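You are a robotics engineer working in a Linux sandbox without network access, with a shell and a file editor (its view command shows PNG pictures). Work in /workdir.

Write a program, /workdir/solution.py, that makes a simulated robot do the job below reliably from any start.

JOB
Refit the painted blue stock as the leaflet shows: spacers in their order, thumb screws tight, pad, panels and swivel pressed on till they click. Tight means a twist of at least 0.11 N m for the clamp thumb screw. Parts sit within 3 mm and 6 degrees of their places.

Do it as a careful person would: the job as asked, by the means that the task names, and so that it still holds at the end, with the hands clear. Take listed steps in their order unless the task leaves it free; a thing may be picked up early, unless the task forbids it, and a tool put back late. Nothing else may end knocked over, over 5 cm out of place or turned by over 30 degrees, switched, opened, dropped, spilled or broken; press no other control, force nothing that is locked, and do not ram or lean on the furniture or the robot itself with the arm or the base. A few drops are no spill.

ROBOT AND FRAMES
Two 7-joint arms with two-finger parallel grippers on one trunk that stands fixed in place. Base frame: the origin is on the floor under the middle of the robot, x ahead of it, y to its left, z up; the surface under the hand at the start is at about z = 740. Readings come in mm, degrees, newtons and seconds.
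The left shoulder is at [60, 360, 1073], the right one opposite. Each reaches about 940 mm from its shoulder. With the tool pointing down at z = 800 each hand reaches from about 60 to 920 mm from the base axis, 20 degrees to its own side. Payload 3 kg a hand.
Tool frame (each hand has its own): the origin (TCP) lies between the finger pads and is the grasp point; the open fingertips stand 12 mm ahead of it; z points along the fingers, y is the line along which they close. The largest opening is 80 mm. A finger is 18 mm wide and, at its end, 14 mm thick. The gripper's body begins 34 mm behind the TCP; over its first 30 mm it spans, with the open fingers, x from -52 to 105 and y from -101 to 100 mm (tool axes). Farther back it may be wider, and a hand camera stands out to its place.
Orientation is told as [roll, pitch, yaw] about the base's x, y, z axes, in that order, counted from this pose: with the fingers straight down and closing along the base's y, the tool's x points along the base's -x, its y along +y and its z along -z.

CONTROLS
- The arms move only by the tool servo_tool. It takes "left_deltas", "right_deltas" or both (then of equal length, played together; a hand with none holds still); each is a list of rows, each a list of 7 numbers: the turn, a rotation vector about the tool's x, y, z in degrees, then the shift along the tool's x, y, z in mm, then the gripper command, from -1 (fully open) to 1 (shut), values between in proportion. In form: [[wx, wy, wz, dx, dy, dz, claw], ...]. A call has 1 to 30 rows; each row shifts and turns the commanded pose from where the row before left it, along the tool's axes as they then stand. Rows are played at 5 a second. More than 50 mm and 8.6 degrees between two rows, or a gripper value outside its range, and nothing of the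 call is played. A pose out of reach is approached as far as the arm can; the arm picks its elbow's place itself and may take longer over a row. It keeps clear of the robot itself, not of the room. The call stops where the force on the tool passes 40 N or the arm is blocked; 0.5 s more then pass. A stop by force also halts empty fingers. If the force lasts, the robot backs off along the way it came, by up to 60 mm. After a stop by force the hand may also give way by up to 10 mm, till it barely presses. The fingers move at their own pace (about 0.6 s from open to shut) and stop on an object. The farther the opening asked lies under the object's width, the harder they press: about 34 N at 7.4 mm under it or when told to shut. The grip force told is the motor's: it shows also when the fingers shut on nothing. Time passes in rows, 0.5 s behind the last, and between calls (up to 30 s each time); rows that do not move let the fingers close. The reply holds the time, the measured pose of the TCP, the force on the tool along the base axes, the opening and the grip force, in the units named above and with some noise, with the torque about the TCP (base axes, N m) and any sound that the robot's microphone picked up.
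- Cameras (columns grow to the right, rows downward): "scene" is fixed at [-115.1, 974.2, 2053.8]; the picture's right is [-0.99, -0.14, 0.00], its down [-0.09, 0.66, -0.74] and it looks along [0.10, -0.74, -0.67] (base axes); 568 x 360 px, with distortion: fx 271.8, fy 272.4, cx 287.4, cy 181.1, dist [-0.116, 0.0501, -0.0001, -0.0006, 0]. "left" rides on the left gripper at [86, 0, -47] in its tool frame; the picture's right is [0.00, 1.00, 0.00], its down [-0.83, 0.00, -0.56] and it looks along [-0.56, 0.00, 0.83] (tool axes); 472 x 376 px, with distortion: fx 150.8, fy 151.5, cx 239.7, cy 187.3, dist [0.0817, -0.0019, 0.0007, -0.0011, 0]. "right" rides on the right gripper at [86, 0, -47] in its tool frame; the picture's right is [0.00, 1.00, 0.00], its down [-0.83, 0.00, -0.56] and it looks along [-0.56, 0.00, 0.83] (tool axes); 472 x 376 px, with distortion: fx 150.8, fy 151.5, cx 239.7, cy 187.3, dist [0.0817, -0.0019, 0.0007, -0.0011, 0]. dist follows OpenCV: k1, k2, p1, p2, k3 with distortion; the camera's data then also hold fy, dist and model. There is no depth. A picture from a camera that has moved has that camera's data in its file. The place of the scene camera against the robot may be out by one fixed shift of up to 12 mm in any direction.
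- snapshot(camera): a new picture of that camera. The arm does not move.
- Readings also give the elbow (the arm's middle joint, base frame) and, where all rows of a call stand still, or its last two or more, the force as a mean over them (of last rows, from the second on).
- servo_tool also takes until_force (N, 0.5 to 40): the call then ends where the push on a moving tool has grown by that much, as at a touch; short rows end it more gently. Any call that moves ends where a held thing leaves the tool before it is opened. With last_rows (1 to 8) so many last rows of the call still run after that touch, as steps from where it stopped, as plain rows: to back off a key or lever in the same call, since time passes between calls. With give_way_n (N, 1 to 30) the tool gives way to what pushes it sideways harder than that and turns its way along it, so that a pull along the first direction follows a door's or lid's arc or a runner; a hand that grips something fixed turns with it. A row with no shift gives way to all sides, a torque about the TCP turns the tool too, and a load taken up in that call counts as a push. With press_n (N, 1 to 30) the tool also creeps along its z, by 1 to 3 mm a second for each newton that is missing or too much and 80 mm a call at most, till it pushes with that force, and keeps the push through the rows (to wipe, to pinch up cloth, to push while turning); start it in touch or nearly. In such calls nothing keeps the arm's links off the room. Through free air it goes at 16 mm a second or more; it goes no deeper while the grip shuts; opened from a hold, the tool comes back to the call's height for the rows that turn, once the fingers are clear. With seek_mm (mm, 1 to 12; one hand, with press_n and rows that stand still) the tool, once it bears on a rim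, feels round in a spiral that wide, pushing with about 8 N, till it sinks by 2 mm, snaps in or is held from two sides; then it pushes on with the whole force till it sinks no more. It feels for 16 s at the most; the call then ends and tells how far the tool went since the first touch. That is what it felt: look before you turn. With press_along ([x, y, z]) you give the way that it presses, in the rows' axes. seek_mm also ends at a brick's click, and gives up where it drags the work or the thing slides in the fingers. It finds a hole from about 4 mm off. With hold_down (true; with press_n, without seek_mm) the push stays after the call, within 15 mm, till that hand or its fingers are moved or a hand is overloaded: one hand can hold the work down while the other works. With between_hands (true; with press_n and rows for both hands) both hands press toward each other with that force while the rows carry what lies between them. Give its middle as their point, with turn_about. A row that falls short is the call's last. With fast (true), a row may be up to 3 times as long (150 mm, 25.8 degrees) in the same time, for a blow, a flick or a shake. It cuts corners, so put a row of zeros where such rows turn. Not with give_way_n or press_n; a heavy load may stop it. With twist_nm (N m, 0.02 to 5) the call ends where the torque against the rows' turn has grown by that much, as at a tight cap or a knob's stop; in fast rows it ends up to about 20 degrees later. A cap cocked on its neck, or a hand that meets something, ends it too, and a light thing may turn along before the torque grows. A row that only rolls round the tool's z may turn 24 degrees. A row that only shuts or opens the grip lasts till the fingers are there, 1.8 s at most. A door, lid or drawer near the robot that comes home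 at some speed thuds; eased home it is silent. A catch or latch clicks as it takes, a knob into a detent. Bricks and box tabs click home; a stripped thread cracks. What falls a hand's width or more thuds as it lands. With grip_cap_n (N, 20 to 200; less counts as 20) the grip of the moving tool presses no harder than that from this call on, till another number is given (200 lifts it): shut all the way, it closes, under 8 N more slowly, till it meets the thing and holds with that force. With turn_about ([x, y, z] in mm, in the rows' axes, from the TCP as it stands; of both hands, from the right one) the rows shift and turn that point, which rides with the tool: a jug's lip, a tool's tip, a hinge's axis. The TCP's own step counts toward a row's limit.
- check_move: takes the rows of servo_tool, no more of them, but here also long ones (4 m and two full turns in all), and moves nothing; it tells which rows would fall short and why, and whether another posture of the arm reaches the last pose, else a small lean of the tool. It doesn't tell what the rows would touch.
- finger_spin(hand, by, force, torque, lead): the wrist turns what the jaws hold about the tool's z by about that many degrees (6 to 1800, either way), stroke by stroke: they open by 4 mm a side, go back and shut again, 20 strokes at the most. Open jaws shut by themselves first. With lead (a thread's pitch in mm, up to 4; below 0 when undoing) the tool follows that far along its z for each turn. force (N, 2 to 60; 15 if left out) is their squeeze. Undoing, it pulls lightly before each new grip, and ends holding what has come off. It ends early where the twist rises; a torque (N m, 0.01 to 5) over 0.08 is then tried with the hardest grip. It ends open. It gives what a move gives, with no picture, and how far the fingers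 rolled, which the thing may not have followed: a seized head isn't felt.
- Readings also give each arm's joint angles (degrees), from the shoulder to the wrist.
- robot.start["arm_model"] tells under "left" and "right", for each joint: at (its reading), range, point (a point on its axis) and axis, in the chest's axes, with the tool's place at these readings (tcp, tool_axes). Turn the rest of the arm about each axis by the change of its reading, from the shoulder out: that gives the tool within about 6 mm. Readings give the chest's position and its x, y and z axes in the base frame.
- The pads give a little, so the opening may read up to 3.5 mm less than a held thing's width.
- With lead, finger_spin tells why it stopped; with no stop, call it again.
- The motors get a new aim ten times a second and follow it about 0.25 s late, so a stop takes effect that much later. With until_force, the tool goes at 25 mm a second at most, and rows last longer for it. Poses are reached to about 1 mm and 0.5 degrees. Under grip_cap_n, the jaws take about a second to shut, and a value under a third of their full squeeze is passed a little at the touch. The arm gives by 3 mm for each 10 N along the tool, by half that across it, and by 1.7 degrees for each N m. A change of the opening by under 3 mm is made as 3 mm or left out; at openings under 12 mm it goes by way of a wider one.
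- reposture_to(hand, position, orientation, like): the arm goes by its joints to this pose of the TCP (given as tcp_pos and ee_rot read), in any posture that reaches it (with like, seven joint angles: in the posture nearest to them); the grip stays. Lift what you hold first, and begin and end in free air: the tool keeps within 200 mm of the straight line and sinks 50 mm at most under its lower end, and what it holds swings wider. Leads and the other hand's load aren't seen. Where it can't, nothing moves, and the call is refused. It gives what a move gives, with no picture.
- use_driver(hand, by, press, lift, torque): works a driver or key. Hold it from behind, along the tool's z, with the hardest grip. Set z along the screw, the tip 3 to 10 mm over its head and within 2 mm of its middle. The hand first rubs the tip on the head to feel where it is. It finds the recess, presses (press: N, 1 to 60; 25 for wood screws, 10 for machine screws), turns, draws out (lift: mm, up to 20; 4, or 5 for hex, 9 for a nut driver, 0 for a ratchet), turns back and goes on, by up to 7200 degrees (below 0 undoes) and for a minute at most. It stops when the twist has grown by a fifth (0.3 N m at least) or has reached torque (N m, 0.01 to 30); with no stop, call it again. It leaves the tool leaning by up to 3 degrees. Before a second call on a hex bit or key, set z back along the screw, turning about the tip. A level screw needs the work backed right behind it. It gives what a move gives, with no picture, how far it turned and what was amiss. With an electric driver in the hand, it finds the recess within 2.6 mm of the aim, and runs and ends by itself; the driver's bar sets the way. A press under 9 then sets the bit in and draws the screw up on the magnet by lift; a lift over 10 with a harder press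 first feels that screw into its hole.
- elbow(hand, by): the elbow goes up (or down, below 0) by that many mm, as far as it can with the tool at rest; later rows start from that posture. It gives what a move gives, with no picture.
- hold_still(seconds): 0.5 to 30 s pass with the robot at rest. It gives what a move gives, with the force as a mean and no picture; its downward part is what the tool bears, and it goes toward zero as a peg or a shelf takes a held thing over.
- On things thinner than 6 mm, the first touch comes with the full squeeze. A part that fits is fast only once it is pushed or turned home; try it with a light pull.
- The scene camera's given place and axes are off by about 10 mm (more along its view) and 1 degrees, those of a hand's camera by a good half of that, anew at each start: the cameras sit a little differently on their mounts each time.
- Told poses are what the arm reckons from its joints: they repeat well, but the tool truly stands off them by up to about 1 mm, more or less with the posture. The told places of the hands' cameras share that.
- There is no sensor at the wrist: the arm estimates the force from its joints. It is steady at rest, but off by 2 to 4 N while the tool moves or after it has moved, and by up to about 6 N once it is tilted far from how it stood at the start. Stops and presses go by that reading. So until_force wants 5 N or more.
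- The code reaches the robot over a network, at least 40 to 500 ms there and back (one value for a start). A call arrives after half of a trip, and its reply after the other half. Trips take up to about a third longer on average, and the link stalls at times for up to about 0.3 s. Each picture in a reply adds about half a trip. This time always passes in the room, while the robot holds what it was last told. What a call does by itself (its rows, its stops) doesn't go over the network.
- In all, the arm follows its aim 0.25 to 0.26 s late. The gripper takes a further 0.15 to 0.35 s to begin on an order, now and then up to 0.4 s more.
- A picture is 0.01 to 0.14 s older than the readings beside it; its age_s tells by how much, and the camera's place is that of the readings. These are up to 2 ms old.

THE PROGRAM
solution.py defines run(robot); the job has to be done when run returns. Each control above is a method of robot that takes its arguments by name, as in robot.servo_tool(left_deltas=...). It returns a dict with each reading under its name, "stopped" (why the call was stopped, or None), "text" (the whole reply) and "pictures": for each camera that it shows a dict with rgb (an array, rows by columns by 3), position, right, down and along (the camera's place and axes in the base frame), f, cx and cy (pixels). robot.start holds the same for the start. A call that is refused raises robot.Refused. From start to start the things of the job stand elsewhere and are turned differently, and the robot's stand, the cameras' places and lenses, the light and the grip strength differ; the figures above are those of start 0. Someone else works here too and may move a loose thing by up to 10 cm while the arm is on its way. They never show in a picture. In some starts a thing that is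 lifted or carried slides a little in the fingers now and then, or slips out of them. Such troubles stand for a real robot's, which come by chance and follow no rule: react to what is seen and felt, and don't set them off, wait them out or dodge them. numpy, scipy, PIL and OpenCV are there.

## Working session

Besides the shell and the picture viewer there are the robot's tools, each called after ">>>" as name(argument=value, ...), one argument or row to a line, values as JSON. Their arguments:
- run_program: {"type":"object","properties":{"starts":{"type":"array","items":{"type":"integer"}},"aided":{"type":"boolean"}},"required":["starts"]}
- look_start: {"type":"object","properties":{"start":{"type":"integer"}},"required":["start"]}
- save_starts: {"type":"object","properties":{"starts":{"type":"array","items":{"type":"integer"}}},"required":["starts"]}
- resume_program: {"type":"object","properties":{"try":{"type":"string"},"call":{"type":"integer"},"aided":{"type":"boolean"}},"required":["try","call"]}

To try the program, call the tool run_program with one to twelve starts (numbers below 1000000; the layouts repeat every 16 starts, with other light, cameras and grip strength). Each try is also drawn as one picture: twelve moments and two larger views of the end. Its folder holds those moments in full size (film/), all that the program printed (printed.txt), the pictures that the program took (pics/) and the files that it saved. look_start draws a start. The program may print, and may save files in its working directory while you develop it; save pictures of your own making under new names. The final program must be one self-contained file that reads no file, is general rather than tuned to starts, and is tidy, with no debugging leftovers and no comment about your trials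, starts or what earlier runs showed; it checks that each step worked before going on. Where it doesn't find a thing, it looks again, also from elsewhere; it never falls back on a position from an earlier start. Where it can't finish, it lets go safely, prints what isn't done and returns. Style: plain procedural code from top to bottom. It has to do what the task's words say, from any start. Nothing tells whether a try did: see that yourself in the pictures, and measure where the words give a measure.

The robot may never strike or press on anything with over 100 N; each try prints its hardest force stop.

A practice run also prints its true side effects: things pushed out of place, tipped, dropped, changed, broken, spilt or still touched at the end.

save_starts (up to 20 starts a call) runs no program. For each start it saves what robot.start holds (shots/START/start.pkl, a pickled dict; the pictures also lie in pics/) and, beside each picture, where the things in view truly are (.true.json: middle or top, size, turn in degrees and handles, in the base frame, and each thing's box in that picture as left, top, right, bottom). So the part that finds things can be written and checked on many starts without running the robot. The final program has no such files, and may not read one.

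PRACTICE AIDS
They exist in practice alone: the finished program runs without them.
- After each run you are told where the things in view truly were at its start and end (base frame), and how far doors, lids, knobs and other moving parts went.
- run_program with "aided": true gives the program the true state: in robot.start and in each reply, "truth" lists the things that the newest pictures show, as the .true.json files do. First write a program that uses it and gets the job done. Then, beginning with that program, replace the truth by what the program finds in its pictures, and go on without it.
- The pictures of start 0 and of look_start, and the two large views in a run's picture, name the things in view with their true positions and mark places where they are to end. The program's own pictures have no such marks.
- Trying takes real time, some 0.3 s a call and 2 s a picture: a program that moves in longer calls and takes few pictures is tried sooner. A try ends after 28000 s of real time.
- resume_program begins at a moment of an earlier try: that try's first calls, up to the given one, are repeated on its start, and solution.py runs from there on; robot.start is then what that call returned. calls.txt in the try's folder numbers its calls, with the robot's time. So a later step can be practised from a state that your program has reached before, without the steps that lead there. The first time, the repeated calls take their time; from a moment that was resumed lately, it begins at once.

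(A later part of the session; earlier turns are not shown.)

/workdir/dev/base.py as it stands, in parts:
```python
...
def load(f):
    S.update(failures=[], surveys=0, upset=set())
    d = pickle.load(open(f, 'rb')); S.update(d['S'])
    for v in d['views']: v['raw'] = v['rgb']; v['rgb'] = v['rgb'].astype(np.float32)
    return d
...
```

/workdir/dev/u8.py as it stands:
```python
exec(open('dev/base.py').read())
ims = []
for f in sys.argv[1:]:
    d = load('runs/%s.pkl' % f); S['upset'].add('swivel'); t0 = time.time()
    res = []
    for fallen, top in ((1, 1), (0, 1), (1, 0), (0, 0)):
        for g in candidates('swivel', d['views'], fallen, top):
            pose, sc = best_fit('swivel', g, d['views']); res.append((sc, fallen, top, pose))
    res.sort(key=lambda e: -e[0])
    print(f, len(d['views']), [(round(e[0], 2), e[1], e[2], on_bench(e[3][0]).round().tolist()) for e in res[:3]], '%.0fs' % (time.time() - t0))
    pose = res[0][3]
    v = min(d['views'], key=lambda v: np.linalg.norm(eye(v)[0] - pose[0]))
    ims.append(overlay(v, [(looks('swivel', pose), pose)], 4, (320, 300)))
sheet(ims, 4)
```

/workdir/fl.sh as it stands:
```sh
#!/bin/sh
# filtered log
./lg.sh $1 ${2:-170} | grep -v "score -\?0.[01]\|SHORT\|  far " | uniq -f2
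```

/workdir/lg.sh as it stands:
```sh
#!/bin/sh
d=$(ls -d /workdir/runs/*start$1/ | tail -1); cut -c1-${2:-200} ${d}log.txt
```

```bash
cd /workdir && cat src/h_handle.py src/j_run.py
```

```text
# ---------------------------------------------------------------- handling parts

def approach(hand, name, p, R, jaws):
    """Lowers the fingers beside a loose part, after a last look whether it is still there.

    The pose counts as a failure until the caller strikes it off.
    """
    S["failures"].append((p, R))
    travel(hand, p, R, jaws)
    if forget_missing([snap(hand)], [name]):
        raise Trouble("the %s has been moved" % name)
    settle(hand, p, R, guard=9, step=5)
    if np.linalg.norm(tool(hand)[0] - p) > 2.5:
        raise Trouble("the fingers did not get down beside the %s" % name)


def pick(hand, name, grasp):
    approach(hand, name, *chain(S["poses"][name], grasp["pose"]), grasp["jaws"])
    width = grip(hand, 0)
    if abs(width - grasp["width"]) > 3.5:
        grip(hand, grasp["jaws"])
        raise Trouble("the %s was not gripped well" % name)
    S["failures"].pop()
    S["held"][hand] = [name, inverse(grasp["pose"]), width, S["poses"].pop(name)]
    if shift(hand, 12 * Z, step=4):
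        check_grip(hand)
        raise Trouble("the %s did not come up" % name)


def holding_pose(hand, pose):
    """Where the tool has to be for the held part to be in this pose."""
    return chain(pose, inverse(S["held"][hand][1]))


def let_go(hand, spread=12.0, aside=0 * Z):
    name, held, width = S["held"].pop(hand)[:3]
    S["poses"][name] = chain(tool(hand), held)
    S["jaws"][hand] = width + spread
    shift(hand, 0.0, rest=4)
    if aside.any():
        shift(hand, aside)
    shift(hand, 25 * Z, step=8)


def touch_down(hand, pose):
    """Brings the held part down until it bears on what it is to lie on in this pose."""
    travel(hand, *holding_pose(hand, pose))
    look_in_hand(hand)
    p, R = holding_pose(hand, pose)
    if settle(hand, p + 15 * Z, R, guard=9, step=5):
        check_grip(hand)
        raise Trouble("something is in the way of the %s" % S["held"][hand][0])
    feel(hand, -21 * Z)
    check_grip(hand)


def rearrange(hand, name, away=0.0):
    """Carries a part to a free place from which it can go straight to its seat, or else nudges it so that it can
    be gripped. One that has fallen over goes by way of the other hand. Returns whether any of this could be done."""
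    if has_fallen(name, S["poses"][name]):
        park(hand)
        stroke, plan = None, rescue(hand, name)
    else:
        stroke = levelling_stroke(hand, name)
        plan = None if stroke else relocation(hand, name, away)
    if plan:
        carry(hand, name, *plan)
        return True
    return nudge(hand, name, stroke or pushing_stroke(hand, name))


def nudge(hand, name, stroke):
    """Does a planned stroke, if there is one. Returns whether there was."""
    if not stroke:
        return False
    start, by, after = stroke
    approach(hand, name, *start, 0)
    S["failures"].pop()
    short = np.linalg.norm(by) - feel(hand, by, 7, 4)
    S["poses"][name] = after[0] - short * unit(by) * vec(1, 1, 0), after[1]
    shift(hand, -4 * unit(by) if by[2] == 0 else 4 * Z, step=2)
    shift(hand, 30 * Z, step=10)
    return True


def push_clear(hand, name):
    """Pushes a stray part that the fingers have missed twice to a roomier place. Returns whether it did."""
    place = S["poses"][name][0]
    missed = sum(np.linalg.norm(p - place) < 65 for p, _ in S["failures"])
    at_home = "home" in PARTS[name] and np.linalg.norm(place - home(name)[0]) < 10
    stroke = missed > 1 and not at_home and pushing_stroke(hand, name)
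    if stroke:
        S["failures"].clear()
    return nudge(hand, name, stroke)


def set_aside(name, away=0.0):
    hand = hand_for(name)
    take_over(hand)
    locate(hand, name)
    if not rearrange(hand, name, away):
        raise Trouble("there is no way to move the %s" % name)


def carry(hand, name, grasp, place):
    pick(hand, name, grasp.get("given", grasp))
    if "given" in grasp:
        pass_on(hand, grasp, place)
        hand = other(hand)
    if name == "swivel":
        return drop_in(hand, name)
    touch_down(hand, place)
    let_go(hand)


def pass_on(giver, grasp, place):
    """The other hand comes in from its side and grips the part that the giver holds up; the giver then leaves."""
    taker, name = other(giver), S["held"][giver][0]
    travel(giver, *holding_pose(giver, grasp["meeting"]))
    shift(giver, 0.0, rest=1)
    check_grip(giver)
    p, R = chain(chain(tool(giver), S["held"][giver][1]), grasp["pose"])
    travel(taker, p - 60 * R[:, 2] + 150 * SIDE[taker] * Y, R, grasp["jaws"])
    stopped = move(taker, p - 60 * R[:, 2], step=15) or settle(taker, p, guard=9, step=5)
    missed = stopped or abs(grip(taker, 0) - grasp["width"]) > 3.5
    if missed:
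        S["failures"].append(chain(S["held"][giver][3], grasp["given"]["pose"]))
    else:
        del S["held"][giver]
        S["held"][taker] = [name, inverse(grasp["pose"]), opening(taker), place]
    hand, jaws = (taker, grasp["jaws"]) if missed else (giver, grasp["given"]["jaws"])
    grip(hand, jaws)
    shift(hand, -60 * tool(hand)[1][:, 2], step=8)
    shift(hand, 150 * SIDE[hand] * Y)
    park(hand)
    if missed:
        raise Trouble("the %s was not passed on" % name)


def clear_zones(name):
    """Moves other parts, the small ones first, out of the zones where the hands have yet to work."""
    for stray in loose()[::-1] * 3:
        pose = S["poses"][stray]
        points = on_bench(at(pose, PARTS[stray]["hull"]))[:, :2]
        inside = [((points > zone.min(0)[:2]) & (points < zone.max(0)[:2])).all(1).any()
                  for zone in zones_to_keep(stray)]
        if stray != name and not on_stock(stray, pose) and any(inside):
            set_aside(stray)


def make_room(hand, name):
    """Moves a part's nearest loose neighbour away, or else pushes the part as far as can be done.

    Returns whether either could be done.
    """
    strays = [stray for stray in loose() if stray != name and "home" not in PARTS[stray]]
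    distance, stray = min(((np.linalg.norm(S["poses"][stray][0] - S["poses"][name][0]), stray) for stray in strays),
                          default=(math.inf, None))
    if distance < 140 and stray not in S["stuck"]:
        S["stuck"].add(stray)
        set_aside(stray, 120.0)
        S["stuck"].remove(stray)
        take_over(hand)
        return True
    return nudge(hand, name, pushing_stroke(hand, name, last_resort=True))


def fetch(hand, name):
    """Takes up a part in a grip that suits its seat; where there is none, it or its neighbour is moved first."""
    for _ in range(8):
        locate(hand, name)
        if push_clear(hand, name):
            continue
        grasp = direct_grasp(hand, name)
        if grasp:
            return pick(hand, name, grasp)
        if not (rearrange(hand, name) or make_room(hand, name)):
            break
    raise Trouble("the %s cannot be gripped for its seat" % name)


def withdraw():
    """After a mishap: notes where a part has dropped, lays back what is still held and takes the hands up."""
    for hand in HANDS:
        take_pose_as_aim(hand)
    for hand in HANDS:
        if hand in S["held"] and abs(opening(hand) - S["held"][hand][2]) > 3:
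            name, held, _, origin = S["held"].pop(hand)
            p, R = chain(tool(hand), held)
            drop = 0.0 if on_stock(name, (p, R)) else clearance(height_map(), (p, R), PARTS[name]["hull"])
            S["poses"][name] = origin if np.linalg.norm((p - origin[0])[:2]) < 10 else (p - max(drop, 0) * Z, R)
            S["upset"].add(name)
        if hand in S["held"]:
            try:
                park(other(hand))
                touch_down(hand, S["held"][hand][3])
            except Trouble:
                feel(hand, -70 * Z, step=3)
            let_go(hand)
        shift(hand, max(0.0, 865 - tool(hand)[0][2]) * Z, step=10)


# ---------------------------------------------------------------- the job

ORDER = (*SPACERS, "recoil pad", "cheek rest", *SCREWS, "rubber panel", "carbon panel", "swivel")
SLIDING = (*SPACERS, "cheek rest")


def recover(name):
    """Looks how a part lies after a mishap, and sets it upright if it has fallen over.

    The blue cheek rest does not stand out against the blue stock: unless it is seen elsewhere, it is where it was felt.
    """
    felt = S["poses"][name]
    if name == "cheek rest" and on_stock(name, felt):
        hand = hand_for(name)
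        take_over(hand)
        if not measure(name, look_at_seat(hand, name)) or on_stock(name, S["poses"][name]):
            S["poses"][name] = felt
            return S["upset"].remove(name)
    for _ in range(6):
        hand = hand_for(name)
        take_over(hand)
        locate(hand, name)
        if not has_fallen(name, S["poses"][name]):
            return S["upset"].remove(name)
        if not (push_clear(hand, name) or rearrange(hand, name) or make_room(hand, name)):
            break
    raise Trouble("the %s cannot be set upright" % name)


def bring(hand, name):
    if name == "recoil pad":
        return bring_pad(hand, name)
    fetch(hand, name)
    if name in SPACERS:
        slide_in(hand, on_the_stock(ROD_MIDDLE, ROD_TIPS - 4, 0), S["stock"][1][:, 1], 22, 0.5)
    elif name == "cheek rest":
        slide_in(hand, on_the_stock(COMB - 63.3, PARTS[name]["seat"][1], 0), S["stock"][1][:, 0], 35, 4.0)
    else:
        drop_in(hand, name)


def drive_home(hand, name):
    """Pushes, presses or turns a part home. Returns False if one that is to latch or come tight has not."""
    if name in SCREWS:
        return tighten(hand, name)
    push = {"plate": push_plate, "cheek": push_cheek_rest}.get(PARTS[name]["kind"], press_on_top)
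    if name in SLIDING or not S["latched"]:
        push(hand, name)
    return name in SLIDING or S["latched"]


def is_home(hand, name):
    """Looks whether a part sits in its seat; the cheek rest counts where it was felt."""
    felt = S["poses"][name]
    views = look_at_seat(hand, name)
    S["poses"][name] = felt if name == "cheek rest" else seat(name)
    if name != "cheek rest" and not measure(name, views):
        raise Trouble("the %s is not in its seat" % name)
    return np.abs(at(inverse(seat(name)), S["poses"][name][0])).max() < (2.5 if name in SLIDING else 4)


def refit(name):
    """Tries to bring one part home. Returns whether it is."""
    surveyed = S["stale"] or name not in S["poses"]
    if surveyed:
        survey()
    if name not in S["poses"]:
        raise Trouble("the %s is nowhere to be seen" % name)
    for part in loose():
        if part in S["upset"]:
            recover(part)
    begun = on_stock(name, S["poses"][name])
    if not begun and PARTS[name]["kind"] in ("plate", "cheek"):
        clear_zones(name)
    hand = hand_for(name)
    take_over(hand)
    views = look_at_seat(hand, name)
    if not surveyed and forget_missing(views, loose()):
        raise Trouble("a part has been moved")
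    if not begun:
        S["latched"] = False
        bring(hand, name)
    fast = drive_home(hand, name)
    return is_home(hand, name) and fast


def prepare():
    find_stock()
    for hand in HANDS[::-1]:
        calibrate(hand)
    S["poses"] = {name: home(name) for name in PARTS if "home" in PARTS[name]}
    return True


def secure_screws():
    """Takes thumb screws off the very edge of the board, from which the least jolt would roll them."""
    if S["stale"]:
        survey()
    for name in sorted((name for name in SCREWS if name in S["poses"]), key=lambda name: S["poses"][name][0][0]):
        if S["poses"][name][0][2] > BOARD + 7 and from_the_edge(S["poses"][name][0]) < 12:
            hand = hand_for(name)
            take_over(hand)
            locate(hand, name)
            plan = relocation(hand, name, 0.0)
            if plan:
                carry(hand, name, *plan)
    return True


def stand_clear():
    park("right")
    travel("left", bench(vec(10, -30, 1000))[0], upright(), 80)
    return True


def persist(job, *names, tries=10):
    """Runs a step until it reports success, clearing up after each mishap. Returns whether it did."""
    for _ in range(tries):
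        try:
            if job(*names):
                return True
        except Exception as trouble:
            print("trying again:", trouble)
            withdraw()
            S["upset"].update(names)
            S["stale"] = "slipped" not in str(trouble)
    return False


def run(robot):
    S.update(robot=robot, reply=robot.start, command={}, aim={}, jaws={}, mount={}, white={}, held={}, poses={},
             done=set(), upset=set(), stuck=set(), failures=[], surveys=0, stale=True)
    for hand in HANDS:
        S["jaws"][hand], S["mount"][hand], S["white"][hand] = 80, np.zeros(6), vec(136, 125, 110)
        take_pose_as_aim(hand)
    if persist(prepare, tries=3):
        persist(secure_screws, tries=3)
        for name in ORDER:
            S["latched"] = False
            if not persist(refit, name):
                break
            S["done"].add(name)
        persist(stand_clear, tries=2)
    left = [name for name in ORDER if name not in S["done"]]
    print("not done: " + ", ".join(left) if left else "done")
```

```bash
cd /workdir && for s in 251 252; do ls runs/094_start$s | grep -E "survey|fit" | tail -12 | tr '\n' ' '; echo; done; python3 dev/u8.py 094_start244/survey245 094_start244/fit249 094_start249/survey207 2>&1 | tail -5
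```

```text
fit201.pkl fit204.pkl fit207.pkl fit217.pkl fit220.pkl fit223.pkl fit233.pkl survey021.pkl survey184.pkl survey200.pkl survey216.pkl survey232.pkl 
fit303.pkl fit313.pkl fit323.pkl fit326.pkl fit329.pkl survey021.pkl survey160.pkl survey270.pkl survey283.pkl survey296.pkl survey312.pkl survey322.pkl 
094_start244/survey245 7 [(np.float64(0.15), 1, 1, [16.0, -82.0, 810.0]), (np.float64(0.06), 1, 0, [33.0, 418.0, 751.0]), (np.float64(0.06), 1, 1, [58.0, 113.0, 819.0])] 6s
094_start244/fit249 3 [(np.float64(0.12), 1, 1, [-28.0, 132.0, 804.0]), (np.float64(0.05), 1, 1, [10.0, 29.0, 809.0]), (np.float64(0.04), 1, 1, [15.0, -39.0, 813.0])] 4s
094_start249/survey207 7 [(np.float64(0.24), 1, 1, [7.0, -156.0, 815.0]), (np.float64(0.08), 1, 1, [15.0, -95.0, 814.0]), (np.float64(0.07), 1, 0, [34.0, 422.0, 746.0])] 8s
```

```bash
cd /workdir && for s in 244 249 251 252; do echo == $s; ./fl.sh $s 150 | tail -14; done; cat dev/crops.py; cat dev/near.py
```

```text
== 244
1854  2411   recover swivel
1892  2470 TROUBLE <run_path>.Trouble: the swivel is not where it was ['refit', 'f', 'refit', 'f', 'recover', 'locate']
1894  2481 GAVE UP swivel
1895  2483 END real 1658
1896  2483 FINAL white spacer [-0.8 -0.5 -1. ] yaw 90.0 tilt 90
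1896  2483 FINAL grey spacer [-0.7 -0.5 -1. ] yaw 90.0 tilt 90
1896  2483 FINAL orange spacer [-0.5 -0.5 -1. ] yaw 90.0 tilt 90
1896  2483 FINAL recoil pad [-1.2 -0.5  0. ] yaw 90.0 tilt 90
1896  2483 FINAL cheek rest [-1.4 -0.2  0. ] yaw 0.0 tilt 1
1896  2483 FINAL first thumb screw [-0.7  0.  -0.2] yaw -64.0 tilt 0
1896  2483 FINAL second thumb screw [-0.3  0.  -0.2] yaw 166.0 tilt 0
1896  2483 FINAL rubber panel [ 0.3  0.  -0.1] yaw 180.0 tilt 0
1896  2483 FINAL carbon panel [-0.5 -0.1  0.4] yaw 180.0 tilt 0
1896  2483 FINAL swivel [4.2 3.9 7.8] yaw 18.0 tilt 0
== 249
1333  1851   recover swivel
1357  1888 TROUBLE <run_path>.Trouble: the swivel is not where it was ['refit', 'f', 'refit', 'f', 'recover', 'locate']
1359  1897 GAVE UP swivel
1364  1905 END real 1335
1365  1905 FINAL white spacer [ 0.2 -0.5 -1. ] yaw 90.0 tilt 90
1365  1905 FINAL grey spacer [-0.8 -0.5 -1. ] yaw 90.0 tilt 90
1365  1905 FINAL orange spacer [ 0.2 -0.5 -1. ] yaw 90.0 tilt 90
1365  1905 FINAL recoil pad [-0.8 -0.5  0. ] yaw 90.0 tilt 90
1365  1905 FINAL cheek rest [-1.7  0.5  0. ] yaw 0.0 tilt 1
1365  1905 FINAL first thumb screw [-0.3 -0.5 -0.2] yaw -15.0 tilt 0
1365  1905 FINAL second thumb screw [-0.3 -0.5 -0.2] yaw -84.0 tilt 0
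1365  1905 FINAL rubber panel [ 1.  -0.4 -0.1] yaw 0.0 tilt 0
1365  1905 FINAL carbon panel [-0.3 -0.5  0.4] yaw 0.0 tilt 0
1365  1905 FINAL swivel [ 84.7  13.4 -67.2] yaw 119.0 tilt 78
== 251
1424  2299   recover swivel
1439  2327 TROUBLE <run_path>.Trouble: the swivel is not where it was ['refit', 'f', 'refit', 'f', 'recover', 'locate']
1441  2340 GAVE UP swivel
1444  2347 END real 1503
1445  2347 FINAL white spacer [ 0.2  0.5 -1. ] yaw 90.0 tilt 90
1445  2347 FINAL grey spacer [ 0.5  0.5 -1. ] yaw 90.0 tilt 90
1445  2347 FINAL orange spacer [ 0.7  0.4 -1. ] yaw 90.0 tilt 90
1445  2347 FINAL recoil pad [ 0.3 -0.6  0. ] yaw 90.0 tilt 90
1445  2347 FINAL cheek rest [-0.1  0.2  0. ] yaw 0.0 tilt 1
1445  2347 FINAL first thumb screw [-0.1  0.6 -0.2] yaw 7.0 tilt 0
1445  2347 FINAL second thumb screw [ 0.6  0.5 -0.2] yaw -56.0 tilt 0
1445  2347 FINAL rubber panel [-0.4  0.5 -0.1] yaw 0.0 tilt 0
1445  2347 FINAL carbon panel [0.4 0.3 0.4] yaw 0.0 tilt 0
1445  2347 FINAL swivel [102.8 -46.6 -68.2] yaw 66.0 tilt 80
== 252
1870  2933   recover swivel
1908  3009 TROUBLE <run_path>.Trouble: the swivel is not where it was ['refit', 'f', 'refit', 'f', 'recover', 'locate']
1910  3021 GAVE UP swivel
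1911  3022 END real 1749
1912  3022 FINAL white spacer [-0.8  0.5 -1. ] yaw 90.0 tilt 90
1912  3022 FINAL grey spacer [-0.7  0.5 -1. ] yaw 90.0 tilt 90
1912  3022 FINAL orange spacer [-0.5  0.5 -1. ] yaw 90.0 tilt 90
1912  3022 FINAL recoil pad [-1.2 -0.5  0. ] yaw 90.0 tilt 90
1912  3022 FINAL cheek rest [-2.4  0.8  0. ] yaw 0.0 tilt 1
1912  3022 FINAL first thumb screw [-0.7  0.  -0.2] yaw 107.0 tilt 0
1912  3022 FINAL second thumb screw [-0.3  0.  -0.2] yaw 197.0 tilt 0
1912  3022 FINAL rubber panel [ 0.3  0.  -0.1] yaw 181.0 tilt 0
1912  3022 FINAL carbon panel [-0.5 -0.1  0.4] yaw 180.0 tilt 0
1912  3022 FINAL swivel [ -3.8 -26.1  -5.2] yaw 33.0 tilt 90
# usage: crops.py run:x,y,z:from:to ... -> 3 nearest crops for each
import sys, json, glob, os, numpy as np
from PIL import Image, ImageDraw
rows = []
for arg in sys.argv[1:]:
    run, P, a, b = arg.split(':'); P = np.array(list(map(float, P.split(',')))); out = []
    for f in glob.glob('runs/%s/pics/*.json' % run):
        n = int(os.path.basename(f).split('_')[0])
        if not int(a) <= n <= int(b) or 'scene' in f or 'true' in f: continue
        c = json.load(open(f)); d = P - np.array(c['position']); l = np.array([d @ np.array(c[k]) for k in ('right', 'down', 'along')])
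        if l[2] < 30: continue
        r2 = (l[0] ** 2 + l[1] ** 2) / l[2] ** 2
        u, v = np.array([c['cx'], c['cy']]) + c['f'] * l[:2] / l[2] * (1 + c['dist'][0] * r2)
        if 40 < u < 430 and 30 < v < 290: out.append((round(np.linalg.norm(d)), n, f, u, v, tuple(np.round(d / 25))))
    seen, pick = set(), []
    for e in sorted(out):
        if e[5] not in seen: seen.add(e[5]); pick.append(e)
    ims = []
    for dist, n, f, u, v, _ in pick[:3]:
        R = 65
        im = Image.open(f[:-5] + '.png').convert('RGB').crop((int(u - R), int(v - R), int(u + R), int(v + R))).resize((240, 240), Image.BICUBIC)
        im = Image.fromarray((255 * (np.array(im) / 255.) ** 0.7).astype(np.uint8))
        ImageDraw.Draw(im).text((3, 3), '%s %d d=%d' % (run[-3:], n, dist), fill=(255, 0, 0)); ims.append(im)
    rows.append(ims)
W = Image.new('RGB', (240 * 6, 240 * ((len(rows) + 1) // 2)))
for j, ims in enumerate(rows):
    for i, im in enumerate(ims): W.paste(im, ((j % 2 * 3 + i) * 240, j // 2 * 240))
W.save('v/a.png')
# usage: near.py RUNDIR x y z from to  -> crops round a true point in the program's own pictures
import sys, json, glob, os, numpy as np, cv2
from PIL import Image, ImageDraw
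run, P, a, b = sys.argv[1], np.array(list(map(float, sys.argv[2:5]))), int(sys.argv[5]), int(sys.argv[6])
R = int(sys.argv[7]) if len(sys.argv) > 7 else 45
out = []
for f in sorted(glob.glob('runs/%s/pics/*.json' % run), key=lambda f: int(os.path.basename(f).split('_')[0])):
    n = int(os.path.basename(f).split('_')[0])
    if not a <= n <= b or 'scene' in f or 'true' in f: continue
    c = json.load(open(f))
    d = P - np.array(c['position']); l = np.array([d @ np.array(c[k]) for k in ('right', 'down', 'along')])
    if l[2] < 30: continue
    u, v = c['cx'] + c['f'] * l[0] / l[2], c['cy'] + c['f'] * l[1] / l[2]
    if not (10 < u < 460 and 10 < v < 330): continue
    im = Image.open(f[:-5] + '.png').convert('RGB').crop((int(u - R), int(v - R), int(u + R), int(v + R))).resize((270, 270), Image.BICUBIC)
    im = Image.fromarray((255 * (np.array(im) / 255.) ** 0.7).astype(np.uint8))
    ImageDraw.Draw(im).text((3, 3), '%d d=%d' % (n, np.linalg.norm(d)), fill=(255, 0, 0)); out.append((np.linalg.norm(d), n, im))
out = sorted(sorted(out, key=lambda e: e[0])[:15], key=lambda e: e[1])
W = Image.new('RGB', (270 * 5, 270 * ((len(out) + 4) // 5)))
for i, (_, n, im) in enumerate(out): W.paste(im, (i % 5 * 270, i // 5 * 270))
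W.save('v/a.png')
```

```bash
cd /workdir && grep -n "swivel" runs/094_start251/log.txt | cut -c1-170 | head -30; cat dev/trace.py | sed -n 1,140p | cut -c1-150
```

```text
236:1013  1671 PART swivel real 839
238:1038  1696    fit swivel score 0.47 at [-156.7  202.3  779.8] yaw 89.7 tilt 0.8 | err [-0.2 -1.1  1.5] true yaw 0.0 tilt 0 pics [157]
239:1039  1696   pick left swivel cost 0.0 lean [-0.5  0.7] yaw 11 at [0.  0.  8.5] cant None
243:1051  1712   INJECTED SLIP swivel near [-84.5  66.3 864.6]
244:1051  1716 TROUBLE <run_path>.Trouble: the swivel has slipped ['refit', 'f', 'refit', 'bring', 'drop_in', 'travel', 'check_grip']
245:1053  1718 PART swivel real 858
246:1053  1718   recover swivel
247:1068  1735    fit swivel score 0.03 at [-87.7  67.7 766. ] yaw 56.4 tilt 3.5 | err [ 18.6 -13.   12.7] true yaw 16.0 tilt 90 pics [161]
248:1068  1735    fit swivel score 0.01 at [-107.8   87.4  766.1] yaw -83.4 tilt 0.3 | err [-1.8  6.7 12.8] true yaw 16.0 tilt 90 pics [161]
249:1068  1735    fit swivel score 0.02 at [-92.7  67.7 764.9] yaw -80.4 tilt 8.3 | err [ 14.1 -13.   11.5] true yaw 16.0 tilt 90 pics [161]
250:1068  1735    fit swivel score 0.01 at [-112.7   65.2  759. ] yaw -83.5 tilt 6.3 | err [ -7.5 -15.3   5.6] true yaw 16.0 tilt 90 pics [161]
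251:1068  1735    fit swivel score 0.00 at [-61.3  78.3 818.1] yaw -80.3 tilt 9.2 | err [45.6 -2.5 64.7] true yaw 16.0 tilt 90 pics [161]
252:1068  1735    fit swivel score -0.00 at [-70.9  53.8 818. ] yaw -77.3 tilt 2.5 | err [ 34.8 -27.2  64.7] true yaw 16.0 tilt 90 pics [161]
253:1068  1735    fit swivel score 0.01 at [-25.5  38.6 818. ] yaw -87.8 tilt 4.5 | err [ 80.7 -42.4  64.7] true yaw 16.0 tilt 90 pics [161]
254:1068  1735    fit swivel score 0.01 at [-77.5  24.1 818.9] yaw -78.1 tilt 7.5 | err [ 28.9 -56.7  65.5] true yaw 16.0 tilt 90 pics [161]
255:1068  1735    fit swivel score 0.36 at [-107.7   86.9  759.1] yaw -163.4 tilt 89.8 | err [-0.2  0.8  0.1] true yaw 16.0 tilt 90 pics [161]
256:1068  1735    fit swivel score 0.06 at [-90.1  65.8 764.5] yaw -91.0 tilt 105.4 | err [ 10.9 -12.5   4. ] true yaw 16.0 tilt 90 pics [161]
257:1068  1735    fit swivel score 0.08 at [-16.6 134.8 807.1] yaw -68.3 tilt 80.5 | err [94.7 51.7 49. ] true yaw 16.0 tilt 90 pics [161]
258:1068  1735    fit swivel score 0.06 at [-47.7 174.5 802.8] yaw -96.2 tilt 88.0 | err [58.7 88.  43.9] true yaw 16.0 tilt 90 pics [161]
259:1068  1735    fit swivel score 0.07 at [-35.6 144.2 815.7] yaw -177.5 tilt 92.5 | err [71.5 57.7 56.5] true yaw 16.0 tilt 90 pics [161]
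260:1080  1753    fit swivel score 0.35 at [-107.9   87.2  758.9] yaw -167.0 tilt 90.9 | err [-0.4  1.1 -0.2] true yaw 16.0 tilt 90 pics [164]
261:1080  1753    fit swivel score 0.01 at [-109.1   85.7  756.9] yaw -82.4 tilt 0.9 | err [-3.1  5.   3.5] true yaw 16.0 tilt 90 pics [164]
262:1080  1753    fit swivel score 0.01 at [-83.9  67.1 764.4] yaw -88.0 tilt 1.3 | err [ 22.1 -13.7  11.1] true yaw 16.0 tilt 90 pics [164]
263:1080  1753    fit swivel score 0.01 at [-112.5   63.7  761.6] yaw -87.9 tilt 1.8 | err [ -6.4 -16.9   8.3] true yaw 16.0 tilt 90 pics [164]
264:1080  1753    fit swivel score 0.04 at [-24.4  66.1 816.9] yaw -90.0 tilt 3.8 | err [ 81.1 -14.9  63.6] true yaw 16.0 tilt 90 pics [164]
265:1080  1753    fit swivel score 0.01 at [-72.3   5.6 815.1] yaw -83.4 tilt 0.5 | err [ 33.4 -75.2  61.8] true yaw 16.0 tilt 90 pics [164]
266:1080  1753    fit swivel score 0.00 at [-78.6  84.  818.6] yaw -93.1 tilt 0.5 | err [27.3  3.2 65.3] true yaw 16.0 tilt 90 pics [164]
267:1080  1753    fit swivel score 0.01 at [-74.8  27.8 819.5] yaw -87.1 tilt 3.9 | err [ 31.3 -53.2  66.1] true yaw 16.0 tilt 90 pics [164]
268:1080  1753    fit swivel score 0.35 at [-107.9   87.2  758.9] yaw -167.2 tilt 91.0 | err [-0.4  1.1 -0.2] true yaw 16.0 tilt 90 pics [164]
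269:1080  1753    fit swivel score 0.05 at [-92.8  67.1 765.1] yaw 11.2 tilt 92.4 | err [  7.6 -15.3   5.9] true yaw 16.0 tilt 90 pics [164]


import pickle, time, traceback
np.set_printoptions(suppress=True, precision=1, linewidth=220)
DBG = dict(n=0, truth=[], t0=time.time(), calls=0)
LOG = open('log.txt', 'a')
def log(*a):
    print('%4d %5.0f' % (DBG['calls'], S['reply']['time_s']), *a, file=LOG); LOG.flush()
KEY = {'white spacer': 'white butt', 'grey spacer': 'grey butt', 'orange spacer': 'orange butt', 'recoil pad': 'recoil', 'cheek rest': 'cheek', SCREWS
def true_of(key, near):
    T = [t for t in DBG['truth'] if key in t['name']]
    return min(T, key=lambda t: np.linalg.norm(t['centre'] - near)) if T else None
def versus(name, pose):
    P = PARTS[name]['points']; c = at(pose, (P.min(0) + P.max(0)) / 2); t = true_of(KEY[name], c)
    s = 'at %s yaw %.1f tilt %.1f' % (on_bench(pose[0]), heading(pose[1][:, 0]), np.degrees(np.arccos(np.clip(pose[1][2, 2], -1, 1))))
    return s + (' | err %s true yaw %s tilt %s' % (c - t['centre'], t['yaw'], t['tilt']) if t else '')
class Counting:
    def __init__(s, r): s.r = r; s.start = r.start; s.Refused = r.Refused
    def __getattr__(s, n):
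        def f(**k):
            if n == 'servo_tool' and SLIP and len(k) == 1 and not DBG.get('busy'):
                key = list(k)[0]; hand = key[:-7]; rows = k[key]
                if hand in S['held'] and np.abs(np.array(rows)[:, 3:6]).sum() > 20:
                    name = S['held'][hand][0]; rng = DBG.setdefault('rng', np.random.default_rng(int(abs(s.start['left_tcp_pos'][0]) * 10) + SLIP[0]))
                    left = DBG.setdefault('slip', {}).setdefault(name, [int(rng.integers(1, SLIP[2] if len(SLIP) > 2 else 9)) if rng.random() < SLIP[1
                    if 0 <= left[0] < len(rows):
                        i = left[0]; left[0] = -1; DBG['busy'] = True
                        loose_ = 1 - (opening(hand) + 5) / 40
                        new = rows[:max(i - 1, 0)] + [r[:6] + [loose_] for r in (rows[max(i - 1, 0):] + [[0.0] * 6] * 4)[:4]]
                        f(**{key: new[-30:]}); r = f(**{key: [[0.0] * 6 + [1.0]] * 4}); DBG['busy'] = False
                        log('  INJECTED SLIP', name, 'near', on_bench(r[hand + '_tcp_pos']))
                        return dict(r, stopped='a held thing left the tool')
                    if left[0] >= 0: left[0] -= len(rows)
            DBG['calls'] += 1; r = getattr(s.r, n)(**k)
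            if r.get('truth') is not None and n == 'snapshot':
                t = r['truth']; DBG['truth'] = t['things'] if isinstance(t, dict) else t
            if SPY and n == 'servo_tool' and SPY[0] <= DBG['calls'] <= SPY[1]:
                q = s.r.snapshot(camera=SPY[2]); t = q['truth']; t = t['things'] if isinstance(t, dict) else t
                log('        spy', on_bench(r[SPY[2] + '_tcp_pos']), r[SPY[2] + '_ee_rot'], r[SPY[2] + '_grip_width'], r[SPY[2] + '_ft_force'], [(x['n
            if SPY and DBG['calls'] > SPY[1]: raise SystemExit
            if n not in ('snapshot', 'check_move'):
                for l in r['text'].split('\n'):
                    if l.startswith(('heard', 'fingers rolled')): log('     ', l)
                if r['stopped'] and 'changed by' not in r['stopped']: log('      STOP', r['stopped'][:150])
            elif n == 'check_move' and not r['text'].startswith('every'): DBG.get('last') != r['text'][:60] and not DBG.update(last=r['text'][:60]) an
            return r
        return f
def wrapf(fn, after=None, before=None):
    orig = globals()[fn]
    def f(*a, **k):
        if before: before(*a, **k)
        r = orig(*a, **k)
        if after: after(r, *a, **k)
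        return r
    globals()[fn] = f
def state(): return {k: v for k, v in S.items() if k != 'robot'}
def snap_after(v, hand):
    DBG['n'] += 1; v['id'] = DBG['n']
def bf(r, name, guesses, views):
    near = np.linalg.norm(eye(views[0])[0] - r[0][0]) < 200 and len(views) <= 3
    if near or r[1] > 0.1: log('   fit' if near else '   far', name, 'score %.2f' % r[1], versus(name, r[0]), 'pics', [v.get('id') for v in views][:1]
    if near: pickle.dump(dict(name=name, guesses=guesses, views=[slim(v) for v in views], S=state(), result=r, truth=DBG['truth']), open('fit%03d.pkl'
def slim(v): return dict(v, maps={}, rgb=np.round(v['rgb']).astype(np.uint8))
def stock_after(r, *a):
    t = true_of('butt stock', S['stock'][0])
    log('   stock', on_bench(S['stock'][0]), 'yaw %.1f' % heading(S['stock'][1][:, 0]), ('err %s yaw %s' % (S['stock'][0] - t['centre'], t['yaw'] + 90
def inhand_before(hand): DBG['h0'] = S['held'][hand][1]
def inhand_after(r, hand):
    name, held = S['held'][hand][:2]
    if PARTS[name]['kind'] == 'plate': return
    log('   inhand', name, 'shift', held[0] - DBG['h0'][0], 'turn', angle_of(held[1] @ DBG['h0'][1].T), 'w', opening(hand), versus(name, chain(tool(ha
    pickle.dump(dict(name=name, views=[slim(DBG['view'])], before=DBG['h0'], S=state(), result=held, truth=DBG['truth']), open('hand%03d.pkl' % DBG['n
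def gdesc(g, pose): 
    R = chain(pose, g['pose'])[1]
    return 'cost %.1f lean %s yaw %.0f at %s cant %s' % (g['cost'], lean_and_yaw(R)[0][:2], lean_and_yaw(R)[1], g['pose'][0], g.get('cant'))
wrapf('snap', lambda v, h: (snap_after(v, h), DBG.update(view=v)))
wrapf('best_fit', bf)
wrapf('refit_stock', stock_after)
wrapf('calibrate', lambda r, h: (log('calibrated', h, S['mount'][h], S['white'][h]), stock_after(r)))
wrapf('look_in_hand', inhand_after, inhand_before)
wrapf('spot_leaflet', lambda r, v: (log('   leaflet', on_bench(r[0][0]), '%.1f score %.2f' % (heading(r[0][1][:, 0]), r[1])), pickle.dump(dict(views=[
wrapf('pick', lambda r, h, n, g: log('   picked w', opening(h)), lambda h, n, g: log('  pick', h, n, gdesc(g, S['poses'][n])))
wrapf('carry', None, lambda h, n, g, p: log('  carry', n, 'to', on_bench(p[0]), 'yaw %.0f' % heading(p[1][:, 1])))
wrapf('nudge', None, lambda h, n, s: s and log('  nudge', n, 'from', on_bench(s[0][0]), lean_and_yaw(s[0][1]), 'by', s[1]))
wrapf('feel', lambda r, h, by, *a, **k: log('     feel', h, by, 'went %.1f' % r, 'at', on_bench(tool(h)[0]), 'F', force(h), 'stop' if S['reply']['stop
wrapf('press', lambda r, h, w, n, **k: log('     press', h, n, 'at', on_bench(tool(h)[0]), 'F', force(h)))
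wrapf('creep_both', lambda r, l, rr, *a: log('     creep', l, 'L', on_bench(tool('left')[0]), force('left'), 'R', on_bench(tool('right')[0]), force('r
wrapf('pinch', lambda r, p: log('     pinched L', on_bench(tool('left')[0]), force('left'), 'R', on_bench(tool('right')[0]), force('right')))
wrapf('forget_missing', lambda r, v, n: r and log('   MISSING', [x for x in n if x not in S['poses']]))
def checkpoint(name):
    DBG['tries'] = DBG.get('tries', []) + [name]
    if DBG['tries'].count(name) > MAXTRY: raise SystemExit
    log('PART', name, 'real %.0f' % (time.time() - DBG['t0']))
    pickle.dump(state(), open('state%04d.pkl' % DBG['calls'], 'wb'))
wrapf('refit', lambda r, n: log('  home' if r else '  NOT HOME', n), checkpoint)
wrapf('withdraw', None, lambda: log('TROUBLE', traceback.format_exc().strip().split('\n')[-1], [f.name for f in traceback.extract_tb(__import__('sys')
def move_after(r, hand, p, *a, **k):
    miss = tool(hand)[0] - np.asarray(p, float)
    if not r and np.linalg.norm(miss) > 2.5 and k.get('step', 45) != 0.5: log('      SHORT', hand, miss, 'at', tool(hand)[0], S['reply'][hand + '_ee_r
wrapf('move', move_after)
wrapf('grip', lambda r, h, j: j == 0 and log('    shut on', r, 'miss', tool(h)[0] - S['aim'][h][0], 'F', force(h), 'J', S['reply'][h + '_joint angles'
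wrapf('survey', None, lambda: log('  survey'))
_run = run
RESUME = None
SPY = EXP = None
MAXTRY = 4
UPSET = set()
SLIP = ONLY = None
SKIP = False
AT_SEAT = 0.0
_lih = look_in_hand
def look_in_hand(hand):
    name = S['held'][hand][0]
    if AT_SEAT and name in ONLY and name not in DBG.setdefault('seatdrop', set()) and tool(hand)[0][2] > 830 and abs(on_bench(tool(hand)[0])[0]) < 60:
        DBG['seatdrop'].add(name); rng = DBG.setdefault('rng2', np.random.default_rng(int(abs(S['robot'].start['left_tcp_pos'][1]) * 10) + SLIP[0]))
        if rng.random() < AT_SEAT:
            DBG['busy'] = True
            call('servo_tool', **{hand + '_deltas': [[0.0] * 6 + [1 - (opening(hand) + 5) / 40]] * 4}); call('servo_tool', **{hand + '_deltas': [[0.0]
            DBG['busy'] = False; log('  INJECTED SLIP', name, 'over', on_bench(tool(hand)[0]))
    return _lih(hand)
_refit = refit
def refit(name):
    if SKIP and DBG.get('tries', []).count(name) >= MAXTRY:
        log('GAVE UP', name); S['upset'].discard(name); return True
    return _refit(name)
wrapf('recover', None, lambda n: log('  recover', n))
wrapf('pass_on', lambda r, *a: log('  passed', S['reply']['left_joint angles'], S['reply']['right_joint angles']), lambda h, g, p: log('  pass_on', h,
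def spy(hand, *keys):
    q = S['robot'].snapshot(camera=hand); r = S['reply']
    log('        spy', [(x['name'][:6], on_bench(x['centre']).tolist().__repr__() and np.round(on_bench(x['centre']), 1).tolist(), x['yaw'], x['tilt']
#OPT
def run(robot):
    global prepare, ORDER, RESUME
    if isinstance(RESUME, list):
        RESUME = ['/workdir/runs/%s.pkl' % r for r in RESUME]
        RESUME = min(RESUME, key=lambda f: abs((lambda d: d.get('S', d))(pickle.load(open(f, 'rb')))['reply']['time_s'] - robot.start['time_s']))
    if RESUME:
        st = pickle.load(open(RESUME, 'rb')); DBG['calls'] = int(RESUME[-8:-4]) if 'state' in RESUME else 0
        if 'S' in st:
            st['S']['poses'][st['name']] = st['result'][0]; st = st['S']
```

```bash
cd /workdir && cat dev/base.py | cut -c1-200 | head -40; cat > dev/sw_list.py <<'E'
import glob, pickle, numpy as np, os
out = []
for f in sorted(glob.glob('runs/0[89][0-9]_*/fit*.pkl') + glob.glob('runs/0[89][0-9]_*/survey*.pkl')):
    d = pickle.load(open(f, 'rb'))
    if 'S' not in d or 'swivel' not in d['S'].get('upset', ()): continue
    if 'fit' in f and d['name'] != 'swivel': continue
    T = [t for t in d.get('truth') or [] if 'swivel' in t['name']]
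    p, R = d['S']['bench']
    out.append((f, T[0]['centre'] if T else None))
    print(f[5:-4], len(d['views']), (np.round(R.T @ (np.array(T[0]['centre']) - p)).tolist(), T[0]['yaw'], T[0]['tilt']) if T else None)
E
python3 dev/sw_list.py 2>&1 | awk '{print}' | cut -c1-100 | head -120
```

```text
import pickle, glob, sys, time
from PIL import Image, ImageDraw
for f in sorted(glob.glob('/workdir/src/[a-j]_*.py')):
    exec(compile(open(f).read(), f, 'exec'))
np.set_printoptions(suppress=True, precision=2, linewidth=200)
RUNS = {int(d.split('start')[-1]): d for d in sorted(glob.glob('/workdir/runs/03[34]_start*'))}
def lv(f):
    p = pickle.load(open(f, 'rb'))
    return view_of(p, p['hand'], tool=p['tool'], jaws=p['w'], truth=p['truth'], raw=p['rgb'], name=f.split('/')[-1][:-4])
def lvs(s, pat): return [lv(f) for f in sorted(glob.glob(RUNS[s] + '/' + pat + '.pkl'))]
def tr(v, name):
    t = v['truth'] or []
    if isinstance(t, dict): t = t['things']
    return [x for x in t if name in x['name']]
def fresh():
    S['mount'] = {c: np.zeros(6) for c in ('left', 'right', 'scene')}; S['white'] = {c: vec(136, 125, 110) for c in ('left', 'right', 'scene')}
fresh()
def overlay(v, things, scale=3, crop=None, mask=None, g=0.7):
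    im = Image.fromarray((255 * (v['raw'] / 255.) ** g).astype(np.uint8)); im = im.resize((im.width * scale, im.height * scale), Image.BICUBIC)
    d = ImageDraw.Draw(im); m = covered(v) if mask is None else mask; alluv = []
    for shape, pose in things:
        p, uv, n = contour(v, shape, pose, m)
        alluv += list(uv)
        for (u, w) in (uv + 0.5) * scale - 0.5: d.rectangle([u - .5, w - .5, u + .5, w + .5], fill=(255, 255, 0))
    if crop:
        c = ((np.min(alluv, 0) + np.max(alluv, 0)) / 2 if alluv else vec(236, 188)) * scale
        im = im.crop((int(c[0] - crop[0] / 2), int(c[1] - crop[1] / 2), int(c[0] + crop[0] / 2), int(c[1] + crop[1] / 2)))
    return im
def sheet(ims, cols, out='/workdir/v/a.png', labels=None):
    w, h = max(i.width for i in ims), max(i.height for i in ims)
    W = Image.new('RGB', (w * cols, h * ((len(ims) + cols - 1) // cols)))
    for i, im in enumerate(ims):
        W.paste(im, (i % cols * w, i // cols * h))
        if labels: ImageDraw.Draw(W).text((i % cols * w + 3, i // cols * h + 3), str(labels[i]), fill=(0, 255, 0))
    W.save(out)
def flat(vs, o, u, w, a0, a1, b0, b1, res=0.25, grid=10, g=0.6, mode='median'):
    o, u, w = map(np.array, (o, u, w))
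    a, b = np.meshgrid(np.arange(a0, a1, res), np.arange(b0, b1, res)); P = o + a[..., None] * u + b[..., None] * w
    ims = []
    for v in vs:
081_start75/fit160 3 ([-157.0, 214.0, 784.0], 0.0, 0)
081_start75/fit163 3 ([-157.0, 214.0, 784.0], 0.0, 0)
081_start75/fit173 3 ([-157.0, 214.0, 784.0], 0.0, 0)
081_start75/fit183 3 ([-157.0, 214.0, 784.0], 0.0, 0)
081_start75/fit193 3 ([-157.0, 214.0, 784.0], 0.0, 0)
081_start75/fit196 3 ([-157.0, 214.0, 784.0], 0.0, 0)
081_start75/fit206 3 ([-109.0, 124.0, 772.0], -26.0, 0)
081_start75/fit216 3 ([-109.0, 124.0, 772.0], -26.0, 0)
081_start75/survey159 7 None
081_start75/survey172 7 None
081_start75/survey182 7 None
081_start75/survey192 7 None
081_start75/survey215 7 None
093_start240/fit140 2 ([-16.0, -192.0, 811.0], -24.0, 88)
093_start240/fit142 2 ([-16.0, -192.0, 811.0], -24.0, 88)
093_start240/fit144 2 ([-16.0, -192.0, 811.0], -24.0, 88)
093_start240/fit154 2 ([-21.0, -189.0, 811.0], -13.0, 90)
093_start240/fit163 3 ([-21.0, -189.0, 811.0], -13.0, 90)
093_start240/fit180 3 ([-21.0, -189.0, 811.0], -13.0, 90)
093_start240/survey153 7 None
093_start240/survey162 7 None
093_start240/survey172 7 None
093_start240/survey179 7 None
094_start243/fit211 3 ([-155.0, 203.0, 784.0], 0.0, 0)
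094_start243/fit221 3 ([-187.0, 457.0, 975.0], -9.0, 51)
094_start243/fit224 3 ([-187.0, 457.0, 975.0], -8.0, 51)
094_start243/fit234 3 None
094_start243/fit244 3 None
094_start243/fit247 3 None
094_start243/fit264 3 None
094_start243/survey233 7 None
094_start243/survey243 7 None
094_start243/survey256 7 None
094_start243/survey263 7 None
094_start244/fit230 3 ([33.0, -141.0, 824.0], -73.0, 0)
094_start244/fit233 3 None
094_start244/fit236 3 None
094_start244/fit246 3 ([33.0, -141.0, 824.0], -73.0, 0)
094_start244/fit249 3 None
094_start244/fit252 3 None
094_start244/fit262 3 ([33.0, -141.0, 824.0], -73.0, 0)
094_start244/fit265 3 ([33.0, -141.0, 824.0], -73.0, 0)
094_start244/fit268 3 ([33.0, -141.0, 824.0], -73.0, 0)
094_start244/fit278 3 ([33.0, -141.0, 824.0], -73.0, 0)
094_start244/fit288 3 ([33.0, -141.0, 824.0], -73.0, 0)
094_start244/fit298 3 ([33.0, -141.0, 824.0], -73.0, 0)
094_start244/fit301 3 ([33.0, -141.0, 824.0], -73.0, 0)
094_start244/fit304 3 ([33.0, -141.0, 824.0], -73.0, 0)
094_start244/survey245 7 None
094_start244/survey261 7 None
094_start244/survey277 7 None
094_start244/survey287 7 None
094_start244/survey297 7 None
094_start246/fit201 3 ([-150.0, 16.0, 759.0], -46.0, 90)
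094_start246/fit204 3 ([-150.0, 16.0, 759.0], -46.0, 90)
094_start246/fit207 3 ([-150.0, 16.0, 759.0], -46.0, 90)
094_start246/fit211 3 ([-162.0, 21.0, 759.0], -37.0, 90)
094_start246/fit216 3 ([28.0, -145.0, 816.0], -91.0, 0)
094_start247/fit274 3 ([-43.0, 67.0, 759.0], 64.0, 90)
094_start247/fit277 3 None
094_start247/fit280 3 ([-43.0, 67.0, 759.0], 64.0, 90)
094_start247/fit290 3 ([-43.0, 67.0, 759.0], 64.0, 90)
094_start247/fit300 3 ([-43.0, 67.0, 759.0], 64.0, 90)
094_start247/fit310 3 ([-43.0, 67.0, 759.0], 64.0, 90)
094_start247/fit320 3 ([-43.0, 67.0, 759.0], 64.0, 90)
094_start247/fit330 3 ([-43.0, 67.0, 759.0], 64.0, 90)
094_start247/survey289 7 None
094_start247/survey299 7 None
094_start247/survey309 7 None
094_start247/survey319 7 None
094_start247/survey329 7 None
094_start248/fit210 3 ([-116.0, 49.0, 759.0], 92.0, 90)
094_start248/fit213 3 ([-116.0, 49.0, 759.0], 92.0, 90)
094_start248/fit218 3 ([29.0, -146.0, 815.0], 86.0, 0)
094_start249/fit165 3 ([52.0, -171.0, 811.0], -176.0, 90)
094_start249/fit175 3 ([52.0, -171.0, 811.0], -176.0, 90)
094_start249/fit185 3 ([52.0, -171.0, 811.0], -176.0, 90)
094_start249/fit189 3 ([117.0, -130.0, 749.0], 29.0, 78)
094_start249/fit199 2 ([117.0, -130.0, 749.0], 29.0, 78)
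094_start249/fit208 3 ([117.0, -130.0, 749.0], 29.0, 78)
094_start249/fit211 2 ([117.0, -130.0, 749.0], 29.0, 78)
094_start249/fit220 2 ([117.0, -130.0, 749.0], 29.0, 78)
094_start249/fit222 3 ([117.0, -130.0, 749.0], 29.0, 78)
094_start249/survey174 7 None
094_start249/survey184 7 None
094_start249/survey198 7 None
094_start249/survey207 7 None
094_start249/survey219 7 None
094_start251/fit161 3 ([-106.0, 81.0, 759.0], 16.0, 90)
094_start251/fit164 3 ([-106.0, 81.0, 759.0], 16.0, 90)
094_start251/fit168 3 ([-110.0, 79.0, 759.0], 15.0, 90)
094_start251/fit172 3 ([131.0, -193.0, 748.0], -26.0, 80)
094_start251/fit175 3 ([131.0, -193.0, 748.0], -26.0, 80)
094_start251/fit185 3 ([131.0, -193.0, 748.0], -26.0, 80)
094_start251/fit188 3 ([131.0, -193.0, 748.0], -26.0, 80)
094_start251/fit191 3 ([131.0, -193.0, 748.0], -26.0, 80)
094_start251/fit201 3 ([131.0, -193.0, 748.0], -26.0, 80)
094_start251/fit204 3 ([131.0, -193.0, 748.0], -26.0, 80)
094_start251/fit207 3 ([131.0, -193.0, 748.0], -26.0, 80)
094_start251/fit217 3 ([131.0, -193.0, 748.0], -26.0, 80)
094_start251/fit220 3 ([131.0, -193.0, 748.0], -26.0, 80)
094_start251/fit223 3 ([131.0, -193.0, 748.0], -26.0, 80)
094_start251/fit233 3 ([131.0, -193.0, 748.0], -26.0, 80)
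094_start251/survey184 7 None
094_start251/survey200 7 None
094_start251/survey216 7 None
094_start251/survey232 7 None
094_start252/fit255 3 ([-0.0, -182.0, 824.0], -88.0, 0)
094_start252/fit258 3 None
094_start252/fit261 3 ([-0.0, -182.0, 824.0], -88.0, 0)
094_start252/fit271 3 ([-0.0, -182.0, 824.0], -88.0, 0)
094_start252/fit274 3 ([29.0, -171.0, 811.0], -58.0, 90)
094_start252/fit284 3 ([29.0, -171.0, 811.0], -58.0, 90)
094_start252/fit287 3 ([29.0, -171.0, 811.0], -58.0, 90)
094_start252/fit297 3 ([29.0, -171.0, 811.0], -58.0, 90)
094_start252/fit300 3 ([29.0, -171.0, 811.0], -58.0, 90)
094_start252/fit303 3 ([29.0, -171.0, 811.0], -58.0, 90)
094_start252/fit313 3 ([29.0, -171.0, 811.0], -58.0, 90)
094_start252/fit323 3 ([29.0, -171.0, 811.0], -58.0, 90)
094_start252/fit326 3 ([29.0, -171.0, 811.0], -58.0, 90)
```

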